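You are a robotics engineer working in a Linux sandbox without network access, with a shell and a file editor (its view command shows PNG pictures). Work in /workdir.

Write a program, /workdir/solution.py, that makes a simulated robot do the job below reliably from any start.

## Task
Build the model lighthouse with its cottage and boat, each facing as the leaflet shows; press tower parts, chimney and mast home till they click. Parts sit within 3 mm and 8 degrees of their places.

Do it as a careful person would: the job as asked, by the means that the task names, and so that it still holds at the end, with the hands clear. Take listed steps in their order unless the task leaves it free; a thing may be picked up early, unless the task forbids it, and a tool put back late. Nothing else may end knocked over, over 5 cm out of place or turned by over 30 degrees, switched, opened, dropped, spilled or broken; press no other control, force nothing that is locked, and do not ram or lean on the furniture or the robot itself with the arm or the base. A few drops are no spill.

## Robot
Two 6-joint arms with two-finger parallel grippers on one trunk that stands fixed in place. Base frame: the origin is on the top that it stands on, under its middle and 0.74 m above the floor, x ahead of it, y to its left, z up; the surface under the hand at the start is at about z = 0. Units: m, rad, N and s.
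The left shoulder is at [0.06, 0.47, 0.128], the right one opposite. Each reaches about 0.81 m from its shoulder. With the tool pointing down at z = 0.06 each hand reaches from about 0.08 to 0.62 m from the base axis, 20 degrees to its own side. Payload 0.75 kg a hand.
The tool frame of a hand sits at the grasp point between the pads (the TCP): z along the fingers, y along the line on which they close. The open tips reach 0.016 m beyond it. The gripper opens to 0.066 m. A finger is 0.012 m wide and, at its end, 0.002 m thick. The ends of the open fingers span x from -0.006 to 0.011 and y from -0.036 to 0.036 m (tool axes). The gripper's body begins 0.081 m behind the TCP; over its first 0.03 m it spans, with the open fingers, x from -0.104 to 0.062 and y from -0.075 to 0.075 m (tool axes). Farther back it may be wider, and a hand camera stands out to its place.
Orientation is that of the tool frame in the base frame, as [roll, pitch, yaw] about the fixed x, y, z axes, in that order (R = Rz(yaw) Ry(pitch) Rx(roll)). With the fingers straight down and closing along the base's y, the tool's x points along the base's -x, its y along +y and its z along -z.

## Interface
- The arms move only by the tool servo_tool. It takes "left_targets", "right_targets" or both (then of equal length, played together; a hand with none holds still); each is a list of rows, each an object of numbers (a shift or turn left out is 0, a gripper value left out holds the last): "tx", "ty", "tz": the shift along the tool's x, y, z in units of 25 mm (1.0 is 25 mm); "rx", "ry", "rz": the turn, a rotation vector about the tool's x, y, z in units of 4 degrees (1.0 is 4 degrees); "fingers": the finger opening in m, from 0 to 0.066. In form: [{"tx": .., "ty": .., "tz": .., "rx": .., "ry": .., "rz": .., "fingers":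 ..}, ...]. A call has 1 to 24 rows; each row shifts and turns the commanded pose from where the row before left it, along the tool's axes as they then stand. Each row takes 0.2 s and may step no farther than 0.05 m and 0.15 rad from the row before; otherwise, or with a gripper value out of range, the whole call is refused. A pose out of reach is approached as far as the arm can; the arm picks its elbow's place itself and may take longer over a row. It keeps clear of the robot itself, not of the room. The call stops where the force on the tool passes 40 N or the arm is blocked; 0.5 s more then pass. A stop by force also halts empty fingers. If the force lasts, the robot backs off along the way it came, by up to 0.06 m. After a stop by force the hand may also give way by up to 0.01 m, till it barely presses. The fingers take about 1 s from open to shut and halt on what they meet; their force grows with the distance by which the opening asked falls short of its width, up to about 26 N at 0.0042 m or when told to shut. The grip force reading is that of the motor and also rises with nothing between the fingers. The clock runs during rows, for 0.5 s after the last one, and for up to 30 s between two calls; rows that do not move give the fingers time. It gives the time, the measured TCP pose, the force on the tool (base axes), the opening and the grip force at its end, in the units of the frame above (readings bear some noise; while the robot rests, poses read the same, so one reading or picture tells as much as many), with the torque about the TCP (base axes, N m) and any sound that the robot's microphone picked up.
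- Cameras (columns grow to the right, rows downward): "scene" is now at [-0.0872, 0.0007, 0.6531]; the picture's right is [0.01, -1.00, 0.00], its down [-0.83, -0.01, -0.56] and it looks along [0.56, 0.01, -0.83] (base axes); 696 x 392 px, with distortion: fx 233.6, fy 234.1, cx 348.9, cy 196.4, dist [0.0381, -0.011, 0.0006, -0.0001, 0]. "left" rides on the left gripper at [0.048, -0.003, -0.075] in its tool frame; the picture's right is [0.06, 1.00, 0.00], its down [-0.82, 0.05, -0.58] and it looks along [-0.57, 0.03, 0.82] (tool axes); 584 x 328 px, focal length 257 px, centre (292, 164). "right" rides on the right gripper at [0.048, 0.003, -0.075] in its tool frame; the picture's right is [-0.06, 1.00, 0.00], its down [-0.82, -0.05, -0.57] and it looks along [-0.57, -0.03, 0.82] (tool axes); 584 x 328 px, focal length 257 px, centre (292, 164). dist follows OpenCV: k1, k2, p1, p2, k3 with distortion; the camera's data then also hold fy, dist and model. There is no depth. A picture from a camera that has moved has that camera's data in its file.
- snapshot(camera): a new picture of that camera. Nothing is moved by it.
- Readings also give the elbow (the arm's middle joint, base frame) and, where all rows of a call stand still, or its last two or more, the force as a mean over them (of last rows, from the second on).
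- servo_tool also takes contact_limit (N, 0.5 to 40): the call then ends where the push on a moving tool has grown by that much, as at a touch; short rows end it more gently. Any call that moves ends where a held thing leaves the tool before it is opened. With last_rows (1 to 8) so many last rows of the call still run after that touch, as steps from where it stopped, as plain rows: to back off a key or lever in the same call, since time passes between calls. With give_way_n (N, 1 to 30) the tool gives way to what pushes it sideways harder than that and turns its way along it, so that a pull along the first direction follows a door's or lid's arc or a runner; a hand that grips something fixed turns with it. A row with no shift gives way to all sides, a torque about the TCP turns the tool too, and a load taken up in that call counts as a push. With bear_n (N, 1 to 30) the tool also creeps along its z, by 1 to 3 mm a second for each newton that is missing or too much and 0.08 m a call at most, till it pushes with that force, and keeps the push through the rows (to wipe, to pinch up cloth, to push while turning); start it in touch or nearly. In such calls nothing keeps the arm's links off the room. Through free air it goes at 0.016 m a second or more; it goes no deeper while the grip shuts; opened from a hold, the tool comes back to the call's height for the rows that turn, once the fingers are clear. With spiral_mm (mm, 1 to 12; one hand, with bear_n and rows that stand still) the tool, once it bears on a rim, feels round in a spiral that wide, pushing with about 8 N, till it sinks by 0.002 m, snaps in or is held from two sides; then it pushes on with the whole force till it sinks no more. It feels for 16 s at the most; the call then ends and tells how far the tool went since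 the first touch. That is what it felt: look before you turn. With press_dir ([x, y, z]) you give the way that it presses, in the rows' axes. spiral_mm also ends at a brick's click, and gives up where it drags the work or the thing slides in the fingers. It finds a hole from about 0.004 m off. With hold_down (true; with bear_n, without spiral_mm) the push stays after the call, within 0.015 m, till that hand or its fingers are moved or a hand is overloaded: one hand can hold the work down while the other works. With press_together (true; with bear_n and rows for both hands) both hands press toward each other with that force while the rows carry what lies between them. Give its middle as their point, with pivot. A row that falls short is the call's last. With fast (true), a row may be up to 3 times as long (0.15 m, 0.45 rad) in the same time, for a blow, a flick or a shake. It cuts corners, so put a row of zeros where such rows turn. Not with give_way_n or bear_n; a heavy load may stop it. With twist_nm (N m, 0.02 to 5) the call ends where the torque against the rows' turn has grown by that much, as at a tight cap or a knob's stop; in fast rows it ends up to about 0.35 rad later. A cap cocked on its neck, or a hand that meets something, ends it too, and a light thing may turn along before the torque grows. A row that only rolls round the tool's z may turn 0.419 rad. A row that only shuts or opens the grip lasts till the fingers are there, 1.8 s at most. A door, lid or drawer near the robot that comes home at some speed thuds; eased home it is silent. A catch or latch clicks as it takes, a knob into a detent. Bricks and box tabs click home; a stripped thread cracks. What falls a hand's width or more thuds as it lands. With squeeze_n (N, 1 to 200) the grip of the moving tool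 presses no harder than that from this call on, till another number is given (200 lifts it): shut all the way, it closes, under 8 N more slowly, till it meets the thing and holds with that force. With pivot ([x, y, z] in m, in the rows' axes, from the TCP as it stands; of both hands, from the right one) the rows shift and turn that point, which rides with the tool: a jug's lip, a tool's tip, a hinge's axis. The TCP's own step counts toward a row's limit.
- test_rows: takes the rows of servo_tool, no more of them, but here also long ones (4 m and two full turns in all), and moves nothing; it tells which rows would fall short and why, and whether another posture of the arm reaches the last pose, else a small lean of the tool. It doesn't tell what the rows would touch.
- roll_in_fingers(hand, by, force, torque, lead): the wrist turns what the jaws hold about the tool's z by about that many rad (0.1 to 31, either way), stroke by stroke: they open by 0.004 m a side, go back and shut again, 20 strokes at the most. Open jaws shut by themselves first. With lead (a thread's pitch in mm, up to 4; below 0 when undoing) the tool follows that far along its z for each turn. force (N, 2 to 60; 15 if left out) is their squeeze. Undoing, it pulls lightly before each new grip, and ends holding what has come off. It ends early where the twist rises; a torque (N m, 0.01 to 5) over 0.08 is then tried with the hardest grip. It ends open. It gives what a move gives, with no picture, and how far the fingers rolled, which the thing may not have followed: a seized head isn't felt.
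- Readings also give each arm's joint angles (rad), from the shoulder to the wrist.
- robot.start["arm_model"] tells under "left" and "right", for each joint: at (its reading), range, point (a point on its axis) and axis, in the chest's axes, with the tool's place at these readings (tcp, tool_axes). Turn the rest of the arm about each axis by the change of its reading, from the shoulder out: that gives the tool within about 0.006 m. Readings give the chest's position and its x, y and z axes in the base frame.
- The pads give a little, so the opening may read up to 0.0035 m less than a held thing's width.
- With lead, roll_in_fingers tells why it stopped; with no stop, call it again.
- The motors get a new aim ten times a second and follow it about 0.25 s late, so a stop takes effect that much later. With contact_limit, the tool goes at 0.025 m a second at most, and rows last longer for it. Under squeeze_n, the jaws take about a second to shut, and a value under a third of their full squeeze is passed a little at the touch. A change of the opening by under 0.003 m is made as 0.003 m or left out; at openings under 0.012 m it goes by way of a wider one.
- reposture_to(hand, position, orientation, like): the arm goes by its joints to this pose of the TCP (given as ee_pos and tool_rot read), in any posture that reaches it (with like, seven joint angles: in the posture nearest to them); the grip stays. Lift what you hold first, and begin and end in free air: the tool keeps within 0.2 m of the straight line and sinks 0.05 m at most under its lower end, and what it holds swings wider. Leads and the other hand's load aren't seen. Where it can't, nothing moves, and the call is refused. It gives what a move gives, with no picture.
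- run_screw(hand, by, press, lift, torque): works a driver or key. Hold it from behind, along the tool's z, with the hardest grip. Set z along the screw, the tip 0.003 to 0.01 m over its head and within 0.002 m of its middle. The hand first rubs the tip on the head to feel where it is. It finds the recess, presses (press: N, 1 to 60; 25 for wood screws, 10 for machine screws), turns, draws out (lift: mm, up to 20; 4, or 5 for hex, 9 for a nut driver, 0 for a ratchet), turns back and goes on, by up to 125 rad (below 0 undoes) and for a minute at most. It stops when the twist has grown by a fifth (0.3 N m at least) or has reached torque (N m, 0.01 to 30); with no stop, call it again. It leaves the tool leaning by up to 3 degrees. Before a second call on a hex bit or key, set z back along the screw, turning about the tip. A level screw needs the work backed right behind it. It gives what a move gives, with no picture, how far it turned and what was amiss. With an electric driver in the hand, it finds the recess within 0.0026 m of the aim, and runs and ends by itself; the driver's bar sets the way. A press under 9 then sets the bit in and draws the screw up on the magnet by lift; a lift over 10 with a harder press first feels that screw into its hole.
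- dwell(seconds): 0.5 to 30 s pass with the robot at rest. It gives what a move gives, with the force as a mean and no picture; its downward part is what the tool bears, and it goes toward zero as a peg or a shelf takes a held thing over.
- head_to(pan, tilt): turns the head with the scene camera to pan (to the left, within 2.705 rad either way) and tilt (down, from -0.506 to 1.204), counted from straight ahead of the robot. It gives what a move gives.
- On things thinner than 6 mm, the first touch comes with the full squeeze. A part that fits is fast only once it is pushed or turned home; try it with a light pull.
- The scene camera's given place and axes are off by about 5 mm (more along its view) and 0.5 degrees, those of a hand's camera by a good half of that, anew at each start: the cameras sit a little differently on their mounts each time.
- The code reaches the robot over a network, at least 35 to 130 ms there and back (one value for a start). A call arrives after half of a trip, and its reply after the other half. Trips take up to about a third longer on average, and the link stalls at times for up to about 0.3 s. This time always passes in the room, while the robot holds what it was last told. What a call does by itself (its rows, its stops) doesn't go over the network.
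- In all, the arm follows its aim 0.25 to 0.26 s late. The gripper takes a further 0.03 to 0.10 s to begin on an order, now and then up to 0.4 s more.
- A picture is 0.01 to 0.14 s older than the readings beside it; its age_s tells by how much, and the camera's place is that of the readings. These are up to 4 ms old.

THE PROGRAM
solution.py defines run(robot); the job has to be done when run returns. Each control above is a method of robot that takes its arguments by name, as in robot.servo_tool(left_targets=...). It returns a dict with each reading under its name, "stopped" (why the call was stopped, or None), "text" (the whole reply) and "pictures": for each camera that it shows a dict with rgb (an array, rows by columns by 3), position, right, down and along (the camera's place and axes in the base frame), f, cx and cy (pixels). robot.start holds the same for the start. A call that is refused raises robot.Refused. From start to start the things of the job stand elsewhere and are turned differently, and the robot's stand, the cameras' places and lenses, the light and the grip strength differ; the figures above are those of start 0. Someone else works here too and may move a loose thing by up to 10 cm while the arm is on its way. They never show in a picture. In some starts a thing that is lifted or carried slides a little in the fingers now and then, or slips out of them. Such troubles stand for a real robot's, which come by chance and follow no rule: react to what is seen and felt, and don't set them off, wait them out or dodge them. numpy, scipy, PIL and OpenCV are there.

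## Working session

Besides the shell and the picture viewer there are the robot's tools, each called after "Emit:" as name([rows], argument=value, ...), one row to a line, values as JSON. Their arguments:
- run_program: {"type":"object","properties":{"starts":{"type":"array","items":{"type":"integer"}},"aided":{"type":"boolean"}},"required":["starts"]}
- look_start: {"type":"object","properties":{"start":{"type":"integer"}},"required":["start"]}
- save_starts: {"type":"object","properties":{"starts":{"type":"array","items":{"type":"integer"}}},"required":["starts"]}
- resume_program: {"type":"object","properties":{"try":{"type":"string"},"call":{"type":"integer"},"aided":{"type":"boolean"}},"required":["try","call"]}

Start 0 reads:
time: 0.0
left_ee_pos: [0.3419, 0.085, 0.2168]
left_tool_rot: [3.128, -0.01, 3.136]
left_contact_force: [-0.1, 0.8, -0.2]
left_wrist_torque: [-0.02, -0.05, -0.01]
left_opening: 0.066
left_finger_force: 0.1
left_joint angles: [0.939, 0.449, 0.0, 0.974, 0.002, 1.737, 0.932]
left_elbow: [0.1691, 0.322, 0.372]
right_ee_pos: [0.3601, -0.2106, 0.2178]
right_tool_rot: [-3.129, -0.009, -3.138]
right_contact_force: [-0.1, -0.9, -0.6]
right_wrist_torque: [-0.06, -0.01, -0.03]
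right_opening: 0.066
right_finger_force: 0.0
right_joint angles: [0.714, 0.136, 0.0, 1.435, -0.002, 1.587, 0.709]
right_elbow: [0.1349, -0.4051, 0.4171]
chest position: [0.0, 0.0001, 0.1282]
chest axes: [[1.0, -0.0002, 0.0], [0.0002, 1.0, 0.0], [0.0, 0.0, 1.0]]
head pan, tilt: [0.01, 0.981]
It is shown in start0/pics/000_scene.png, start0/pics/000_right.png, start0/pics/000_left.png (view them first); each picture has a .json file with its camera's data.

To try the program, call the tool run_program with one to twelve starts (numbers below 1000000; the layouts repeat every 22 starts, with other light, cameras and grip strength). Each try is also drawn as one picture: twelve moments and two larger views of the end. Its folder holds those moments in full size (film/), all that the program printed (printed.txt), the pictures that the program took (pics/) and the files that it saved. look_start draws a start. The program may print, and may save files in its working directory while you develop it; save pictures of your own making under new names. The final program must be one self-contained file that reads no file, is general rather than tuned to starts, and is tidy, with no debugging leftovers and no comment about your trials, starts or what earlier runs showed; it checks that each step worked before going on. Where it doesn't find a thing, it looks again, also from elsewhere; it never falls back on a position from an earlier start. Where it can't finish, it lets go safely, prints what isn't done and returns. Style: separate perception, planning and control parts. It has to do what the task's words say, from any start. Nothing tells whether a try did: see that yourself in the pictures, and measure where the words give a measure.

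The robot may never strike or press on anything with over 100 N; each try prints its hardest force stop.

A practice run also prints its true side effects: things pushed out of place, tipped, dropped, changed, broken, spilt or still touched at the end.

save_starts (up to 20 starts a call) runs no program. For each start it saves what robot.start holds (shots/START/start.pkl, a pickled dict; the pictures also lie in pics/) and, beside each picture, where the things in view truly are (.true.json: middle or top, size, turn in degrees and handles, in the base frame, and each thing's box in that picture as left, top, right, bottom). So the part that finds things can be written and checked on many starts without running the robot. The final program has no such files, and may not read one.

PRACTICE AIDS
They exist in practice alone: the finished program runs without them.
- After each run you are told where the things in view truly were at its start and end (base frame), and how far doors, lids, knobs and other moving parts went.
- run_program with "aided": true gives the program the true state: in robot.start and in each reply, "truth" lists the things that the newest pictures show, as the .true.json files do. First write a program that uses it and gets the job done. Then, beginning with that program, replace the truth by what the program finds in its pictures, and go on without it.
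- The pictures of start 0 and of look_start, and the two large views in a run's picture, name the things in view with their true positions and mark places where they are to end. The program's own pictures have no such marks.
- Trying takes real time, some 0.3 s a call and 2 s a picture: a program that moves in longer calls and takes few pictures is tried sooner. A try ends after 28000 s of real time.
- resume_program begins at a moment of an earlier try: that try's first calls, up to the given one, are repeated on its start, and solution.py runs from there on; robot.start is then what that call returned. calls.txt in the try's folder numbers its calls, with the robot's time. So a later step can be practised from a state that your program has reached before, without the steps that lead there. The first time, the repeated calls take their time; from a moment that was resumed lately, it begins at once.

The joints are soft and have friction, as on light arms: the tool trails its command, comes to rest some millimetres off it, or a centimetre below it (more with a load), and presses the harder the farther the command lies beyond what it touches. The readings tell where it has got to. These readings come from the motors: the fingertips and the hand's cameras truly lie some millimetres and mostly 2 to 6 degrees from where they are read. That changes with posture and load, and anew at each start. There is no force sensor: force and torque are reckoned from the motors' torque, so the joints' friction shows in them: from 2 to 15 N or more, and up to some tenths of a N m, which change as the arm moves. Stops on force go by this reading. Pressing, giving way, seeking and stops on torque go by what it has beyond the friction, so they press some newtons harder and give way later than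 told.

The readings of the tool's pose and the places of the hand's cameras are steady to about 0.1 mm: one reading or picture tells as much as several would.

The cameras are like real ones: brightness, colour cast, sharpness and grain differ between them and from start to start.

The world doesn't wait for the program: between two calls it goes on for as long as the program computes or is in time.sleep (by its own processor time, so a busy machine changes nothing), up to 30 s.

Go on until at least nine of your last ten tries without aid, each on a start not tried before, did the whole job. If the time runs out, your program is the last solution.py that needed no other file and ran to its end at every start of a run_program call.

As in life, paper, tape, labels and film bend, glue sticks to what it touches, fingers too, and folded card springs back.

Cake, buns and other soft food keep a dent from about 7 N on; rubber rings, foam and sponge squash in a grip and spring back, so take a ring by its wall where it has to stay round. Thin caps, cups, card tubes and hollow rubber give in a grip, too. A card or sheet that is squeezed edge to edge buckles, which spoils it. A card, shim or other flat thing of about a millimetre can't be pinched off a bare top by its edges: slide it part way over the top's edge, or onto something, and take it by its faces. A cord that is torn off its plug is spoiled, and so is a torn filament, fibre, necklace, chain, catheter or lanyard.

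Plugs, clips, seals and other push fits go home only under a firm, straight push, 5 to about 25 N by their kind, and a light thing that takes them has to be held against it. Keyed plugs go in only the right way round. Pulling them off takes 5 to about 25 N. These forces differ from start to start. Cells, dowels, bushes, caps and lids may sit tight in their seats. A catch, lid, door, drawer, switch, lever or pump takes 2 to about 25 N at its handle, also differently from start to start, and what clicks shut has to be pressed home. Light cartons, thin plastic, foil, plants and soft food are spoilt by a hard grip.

```bash
cd /workdir; ls -laR . | head -50; cat start0/pics/*.json; nproc; python3 -V; python3 -c "import cv2, scipy, numpy; print(cv2.__version__, scipy.__version__, numpy.__version__)"; pip list 2>/dev/null
```

```text
.:
total 16
drwxr-xr-x  4 agent agent 4096 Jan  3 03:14 .
drwxr-xr-x 22 root  root  4096 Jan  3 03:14 ..
drwxr-xr-x  2 agent agent 4096 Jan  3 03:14 pics
drwxr-xr-x  3 agent agent 4096 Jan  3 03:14 start0

./pics:
total 8
drwxr-xr-x 2 agent agent 4096 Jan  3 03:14 .
drwxr-xr-x 4 agent agent 4096 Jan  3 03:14 ..

./start0:
total 12
drwxr-xr-x 3 agent agent 4096 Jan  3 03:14 .
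drwxr-xr-x 4 agent agent 4096 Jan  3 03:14 ..
drwxr-xr-x 2 agent agent 4096 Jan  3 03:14 pics

./start0/pics:
total 1012
drwxr-xr-x 2 agent agent   4096 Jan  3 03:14 .
drwxr-xr-x 3 agent agent   4096 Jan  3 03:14 ..
-rw-r--r-- 1 agent agent    196 Jan  1  1970 000_left.json
-rw-r--r-- 1 agent agent 304807 Jan  1  1970 000_left.png
-rw-r--r-- 1 agent agent    201 Jan  1  1970 000_right.json
-rw-r--r-- 1 agent agent 302605 Jan  1  1970 000_right.png
-rw-r--r-- 1 agent agent    273 Jan  1  1970 000_scene.json
-rw-r--r-- 1 agent agent 402876 Jan  1  1970 000_scene.png
{"position": [0.295, 0.0821, 0.2921], "right": [-0.0529, 0.9985, 0.0153], "down": [0.8227, 0.0349, 0.5675], "along": [0.566, 0.0426, -0.8233], "f": 257.0, "cx": 292.0, "cy": 164.0, "age_s": 0.048}{"position": [0.3131, -0.2078, 0.2936], "right": [0.0573, 0.9983, -0.0112], "down": [0.8219, -0.0407, 0.5681], "along": [0.5666, -0.0418, -0.8229], "f": 257.0, "cx": 292.0, "cy": 164.0, "age_s": 0.052}{"position": [-0.0872, 0.0007, 0.6531], "right": [0.0096, -1.0, 0.0], "down": [-0.8314, -0.008, -0.5557], "along": [0.5556, 0.0053, -0.8314], "f": 233.6, "cx": 348.9, "cy": 196.4, "fy": 234.1, "dist": [0.0381, -0.011, 0.0006, -0.0001, 0], "model": "radial", "age_s": 0.037}2
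Python 3.13.15
4.12.0 1.16.1 2.3.5
```

View /workdir/start0/pics/000_scene.png

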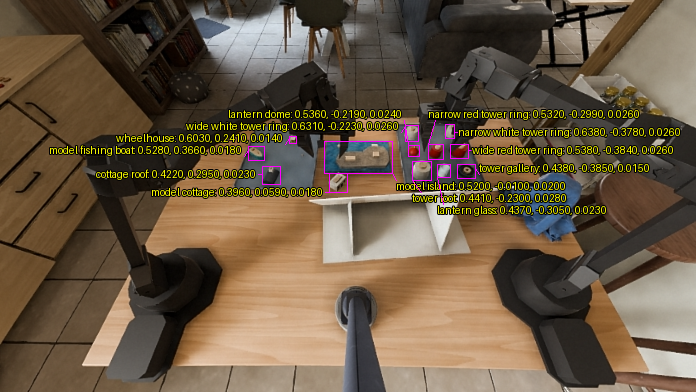

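View /workdir/start0/pics/000_right.png

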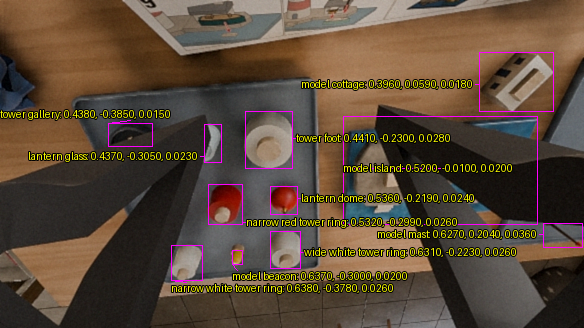

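View /workdir/start0/pics/000_left.png

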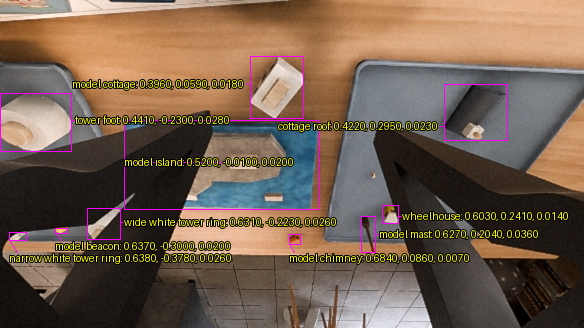

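Emit:
save_starts(starts=[0,1,2,3,4,5,6,7,8,9,10,11,12,13,14,15,16,17,18,19])

```text
shots/0: start.pkl, pics/000_scene.true.json, pics/000_right.true.json, pics/000_left.true.json
shots/1: start.pkl, pics/000_scene.true.json, pics/000_right.true.json, pics/000_left.true.json
shots/2: start.pkl, pics/000_scene.true.json, pics/000_right.true.json, pics/000_left.true.json
shots/3: start.pkl, pics/000_scene.true.json, pics/000_right.true.json, pics/000_left.true.json
shots/4: start.pkl, pics/000_scene.true.json, pics/000_right.true.json, pics/000_left.true.json
shots/5: start.pkl, pics/000_scene.true.json, pics/000_right.true.json, pics/000_left.true.json
shots/6: start.pkl, pics/000_scene.true.json, pics/000_right.true.json, pics/000_left.true.json
shots/7: start.pkl, pics/000_scene.true.json, pics/000_right.true.json, pics/000_left.true.json
shots/8: start.pkl, pics/000_scene.true.json, pics/000_right.true.json, pics/000_left.true.json
shots/9: start.pkl, pics/000_scene.true.json, pics/000_right.true.json, pics/000_left.true.json
shots/10: start.pkl, pics/000_scene.true.json, pics/000_right.true.json, pics/000_left.true.json
shots/11: start.pkl, pics/000_scene.true.json, pics/000_right.true.json, pics/000_left.true.json
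shots/12: start.pkl, pics/000_scene.true.json, pics/000_right.true.json, pics/000_left.true.json
shots/13: start.pkl, pics/000_scene.true.json, pics/000_right.true.json, pics/000_left.true.json
shots/14: start.pkl, pics/000_scene.true.json, pics/000_right.true.json, pics/000_left.true.json
shots/15: start.pkl, pics/000_scene.true.json, pics/000_right.true.json, pics/000_left.true.json
shots/16: start.pkl, pics/000_scene.true.json, pics/000_right.true.json, pics/000_left.true.json
shots/17: start.pkl, pics/000_scene.true.json, pics/000_right.true.json, pics/000_left.true.json
shots/18: start.pkl, pics/000_scene.true.json, pics/000_right.true.json, pics/000_left.true.json
shots/19: start.pkl, pics/000_scene.true.json, pics/000_right.true.json, pics/000_left.true.json
```

Emit:
look_start(start=1)

```text
time: 0.0
left_ee_pos: [0.3355, 0.108, 0.2171]
left_tool_rot: [3.129, -0.009, 3.136]
left_contact_force: [-0.6, 1.6, -1.3]
left_wrist_torque: [0.02, 0.01, -0.02]
left_opening: 0.066
left_finger_force: 0.1
left_joint angles: [0.92, 0.351, 0.0, 1.129, 0.0, 1.677, 0.915]
left_elbow: [0.1559, 0.343, 0.3891]
right_ee_pos: [0.3593, -0.2115, 0.2175]
right_tool_rot: [-3.131, -0.01, -3.138]
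right_contact_force: [-0.5, -1.2, -0.9]
right_wrist_torque: [0.01, -0.05, 0.01]
right_opening: 0.066
right_finger_force: 0.1
right_joint angles: [0.712, 0.133, 0.0, 1.438, 0.0, 1.587, 0.709]
right_elbow: [0.1351, -0.4051, 0.4178]
chest position: [-0.0, -0.0, 0.128]
chest axes: [[1.0, -0.0002, 0.0], [0.0002, 1.0, 0.0], [0.0, 0.0, 1.0]]
head pan, tilt: [-0.077, 0.696]
pictures: runs/002_start1/pics/000_scene.png, runs/002_start1/pics/000_right.png, runs/002_start1/pics/000_left.png
```

```bash
cd /workdir; ls shots/0 shots/0/pics; cat shots/0/pics/000_scene.true.json; echo; python3 -c "
import pickle
d=pickle.load(open('shots/0/start.pkl','rb'))
for k,v in d.items():
    if k=='pictures':
        for c,p in v.items(): print(c,{a:(b if a!='rgb' else b.shape) for a,b in p.items()})
    else: print(k,':',v)
"
```

```text
shots/0:
pics
start.pkl

shots/0/pics:
000_left.json
000_left.png
000_left.true.json
000_right.json
000_right.png
000_right.true.json
000_scene.json
000_scene.png
000_scene.true.json
{"time_s": 0.0, "things": [{"name": "model island", "centre": [0.52, -0.01, 0.02], "size": [0.24, 0.15, 0.04], "yaw": 90.0, "tilt": 0, "foot_top_z": [0.0, 0.04], "box": [324, 141, 392, 173]}, {"name": "model beacon", "centre": [0.637, -0.3, 0.02], "size": [0.015, 0.015, 0.026], "yaw": 91.0, "tilt": 0, "foot_top_z": [0.007, 0.033]}, {"name": "model cottage", "centre": [0.396, 0.059, 0.018], "size": [0.052, 0.034, 0.035], "yaw": -36.0, "tilt": 0, "foot_top_z": [0.0, 0.035], "box": [329, 173, 347, 192]}, {"name": "cottage roof", "centre": [0.422, 0.295, 0.023], "size": [0.056, 0.04, 0.038], "yaw": -12.0, "tilt": 0, "foot_top_z": [0.004, 0.042], "box": [262, 166, 280, 184]}, {"name": "model fishing boat", "centre": [0.528, 0.366, 0.018], "size": [0.072, 0.028, 0.027], "yaw": -128.0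, "tilt": 0, "foot_top_z": [0.004, 0.031], "box": [248, 146, 264, 160]}, {"name": "wheelhouse", "centre": [0.603, 0.241, 0.014], "size": [0.02, 0.02, 0.02], "yaw": -98.0, "tilt": 0, "foot_top_z": [0.004, 0.024], "box": [289, 136, 296, 143]}, {"name": "tower foot", "centre": [0.441, -0.23, 0.028], "size": [0.057, 0.057, 0.048], "yaw": 76.0, "tilt": 0, "foot_top_z": [0.004, 0.052], "box": [412, 161, 431, 180]}, {"name": "wide red tower ring", "centre": [0.538, -0.384, 0.026], "size": [0.053, 0.053, 0.044], "yaw": 91.0, "tilt": 0, "foot_top_z": [0.004, 0.048], "box": [450, 144, 468, 158]}, {"name": "wide white tower ring", "centre": [0.631, -0.223, 0.026], "size": [0.048, 0.048, 0.044], "yaw": 91.0, "tilt": 0, "foot_top_z": [0.004, 0.048], "box": [405, 125, 418, 141]}, {"name": "narrow red tower ring", "centre": [0.532, -0.299, 0.026], "size": [0.043, 0.043, 0.044], "yaw": 91.0, "tilt": 0, "foot_top_z": [0.004, 0.048], "box": [428, 144, 443, 159]}, {"name": "narrow white tower ring", "centre": [0.638, -0.378, 0.026], "size": [0.038, 0.038, 0.044], "yaw": 91.0, "tilt": 0, "foot_top_z": [0.004, 0.048], "box": [445, 124, 454, 138]}, {"name": "tower gallery", "centre": [0.438, -0.385, 0.015], "size": [0.054, 0.054, 0.022], "yaw": 91.0, "tilt": 0, "foot_top_z": [0.004, 0.026], "box": [457, 164, 475, 178]}, {"name": "lantern glass", "centre": [0.437, -0.305, 0.023], "size": [0.031, 0.031, 0.038], "yaw": 91.0, "tilt": 0, "foot_top_z": [0.004, 0.042], "box": [437, 164, 450, 177]}, {"name": "lantern dome", "centre": [0.536, -0.219, 0.024], "size": [0.038, 0.038, 0.04], "yaw": 91.0, "tilt": 0, "foot_top_z": [0.004, 0.044], "box": [408, 145, 419, 156]}, {"name": "model chimney", "centre": [0.684, 0.086, 0.007], "size": [0.013, 0.013, 0.016], "yaw": -141.0, "tilt": 90, "foot_top_z": [0.0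, 0.013]}, {"name": "model mast", "centre": [0.627, 0.204, 0.036], "size": [0.012, 0.012, 0.064], "yaw": 89.0, "tilt": 0, "foot_top_z": [0.004, 0.068]}]}
stopped : None
text : time: 0.0
left_ee_pos: [0.3419, 0.085, 0.2168]
left_tool_rot: [3.128, -0.01, 3.136]
left_contact_force: [-0.1, 0.8, -0.2]
left_wrist_torque: [-0.02, -0.05, -0.01]
left_opening: 0.066
left_finger_force: 0.1
left_joint angles: [0.939, 0.449, 0.0, 0.974, 0.002, 1.737, 0.932]
left_elbow: [0.1691, 0.322, 0.372]
right_ee_pos: [0.3601, -0.2106, 0.2178]
right_tool_rot: [-3.129, -0.009, -3.138]
right_contact_force: [-0.1, -0.9, -0.6]
right_wrist_torque: [-0.06, -0.01, -0.03]
right_opening: 0.066
right_finger_force: 0.0
right_joint angles: [0.714, 0.136, 0.0, 1.435, -0.002, 1.587, 0.709]
right_elbow: [0.1349, -0.4051, 0.4171]
chest position: [0.0, 0.0001, 0.1282]
chest axes: [[1.0, -0.0002, 0.0], [0.0002, 1.0, 0.0], [0.0, 0.0, 1.0]]
head pan, tilt: [0.01, 0.981]
time : 0.0
left_ee_pos : [0.3419, 0.085, 0.2168]
left_tool_rot : [3.128, -0.01, 3.136]
left_contact_force : [-0.1, 0.8, -0.2]
left_wrist_torque : [-0.02, -0.05, -0.01]
left_opening : 0.066
left_finger_force : 0.1
left_joint angles : [0.939, 0.449, 0.0, 0.974, 0.002, 1.737, 0.932]
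left_elbow : [0.1691, 0.322, 0.372]
right_ee_pos : [0.3601, -0.2106, 0.2178]
right_tool_rot : [-3.129, -0.009, -3.138]
right_contact_force : [-0.1, -0.9, -0.6]
right_wrist_torque : [-0.06, -0.01, -0.03]
right_opening : 0.066
right_finger_force : 0.0
right_joint angles : [0.714, 0.136, 0.0, 1.435, -0.002, 1.587, 0.709]
right_elbow : [0.1349, -0.4051, 0.4171]
chest position : [0.0, 0.0001, 0.1282]
chest axes : [[1.0, -0.0002, 0.0], [0.0002, 1.0, 0.0], [0.0, 0.0, 1.0]]
head pan, tilt : [0.01, 0.981]
scene {'position': array([-0.0872,  0.0007,  0.6531]), 'right': array([ 0.0096, -1.    ,  0.    ]), 'down': array([-0.8314, -0.008 , -0.5557]), 'along': array([ 0.5556,  0.0053, -0.8314]), 'f': 233.6, 'cx': 348.9, 'cy': 196.4, 'fy': 234.1, 'dist': array([ 0.0381, -0.011 ,  0.0006, -0.0001,  0.    ]), 'model': 'radial', 'age_s': 0.037, 'rgb': (392, 696, 3)}
right {'position': array([ 0.3131, -0.2078,  0.2936]), 'right': array([ 0.0573,  0.9983, -0.0112]), 'down': array([ 0.8219, -0.0407,  0.5681]), 'along': array([ 0.5666, -0.0418, -0.8229]), 'f': 257.0, 'cx': 292.0, 'cy': 164.0, 'age_s': 0.052, 'rgb': (328, 584, 3)}
left {'position': array([0.295 , 0.0821, 0.2921]), 'right': array([-0.0529,  0.9985,  0.0153]), 'down': array([0.8227, 0.0349, 0.5675]), 'along': array([ 0.566 ,  0.0426, -0.8233]), 'f': 257.0, 'cx': 292.0, 'cy': 164.0, 'age_s': 0.048, 'rgb': (328, 584, 3)}
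arm_model : {'left': {'at': [0.93846, 0.44907, 0.0, 0.97442, 0.00087, 1.73573, 0.93288], 'range': [[-3.05433, 3.05433], [-1.81514, 1.22173], [0.0, 0.0], [0.03491, 3.10669], [-3.05433, 3.05433], [-1.8326, 2.19911], [-3.05433, 3.05433]], 'point': [[0.06, 0.47, -0.048], [0.06, 0.47, 0.0], [0.06, 0.47, 0.0], [0.1687, 0.3217, 0.2444], [0.2856, 0.1621, 0.2738], [0.3441, 0.0823, 0.2885], [0.3429, 0.0837, 0.1838]], 'axis': [[0.0, 0.0, -1.0], [0.8067, 0.591, 0.0], [0.0, 0.0, 0.0], [0.8067, 0.591, 0.0], [-0.5846, 0.7979, -0.1468], [0.8068, 0.5909, -0.0009], [0.0112, -0.0137, 0.9998]], 'slides': [False, False, False, False, False, False, False], 'tcp': [0.3419, 0.085, 0.0888], 'tool_axes': [[-0.9999, 0.005, 0.0104], [0.0051, 0.9999, 0.0137], [-0.0104, 0.0137, -0.9999]]}, 'right': {'at': [0.71401, 0.13614, 0.0, 1.43379, -0.00209, 1.58703, 0.70878], 'range': [[-3.05433, 3.05433], [-1.81514, 1.22173], [0.0, 0.0], [0.03491, 3.10669], [-3.05433, 3.05433], [-1.8326, 2.19911], [-3.05433, 3.05433]], 'point': [[0.06, -0.47, -0.048], [0.06, -0.47, 0.0], [0.06, -0.47, 0.0], [0.1354, -0.4047, 0.2892], [0.2865, -0.2737, 0.2893], [0.3621, -0.2082, 0.2894], [0.361, -0.2094, 0.1847]], 'axis': [[0.0, 0.0, 1.0], [-0.6549, 0.7557, 0.0], [0.0, 0.0, 0.0], [-0.6549, 0.7557, 0.0], [0.7557, 0.6549, 0.0007], [-0.6549, 0.7557, -0.0021], [-0.0103, -0.0117, -0.9999]], 'slides': [False, False, False, False, False, False, False], 'tcp': [0.3601, -0.2105, 0.0897], 'tool_axes': [[-0.9999, -0.0045, 0.0095], [-0.0046, 0.9999, -0.0117], [-0.0095, -0.0117, -0.9999]]}}
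```

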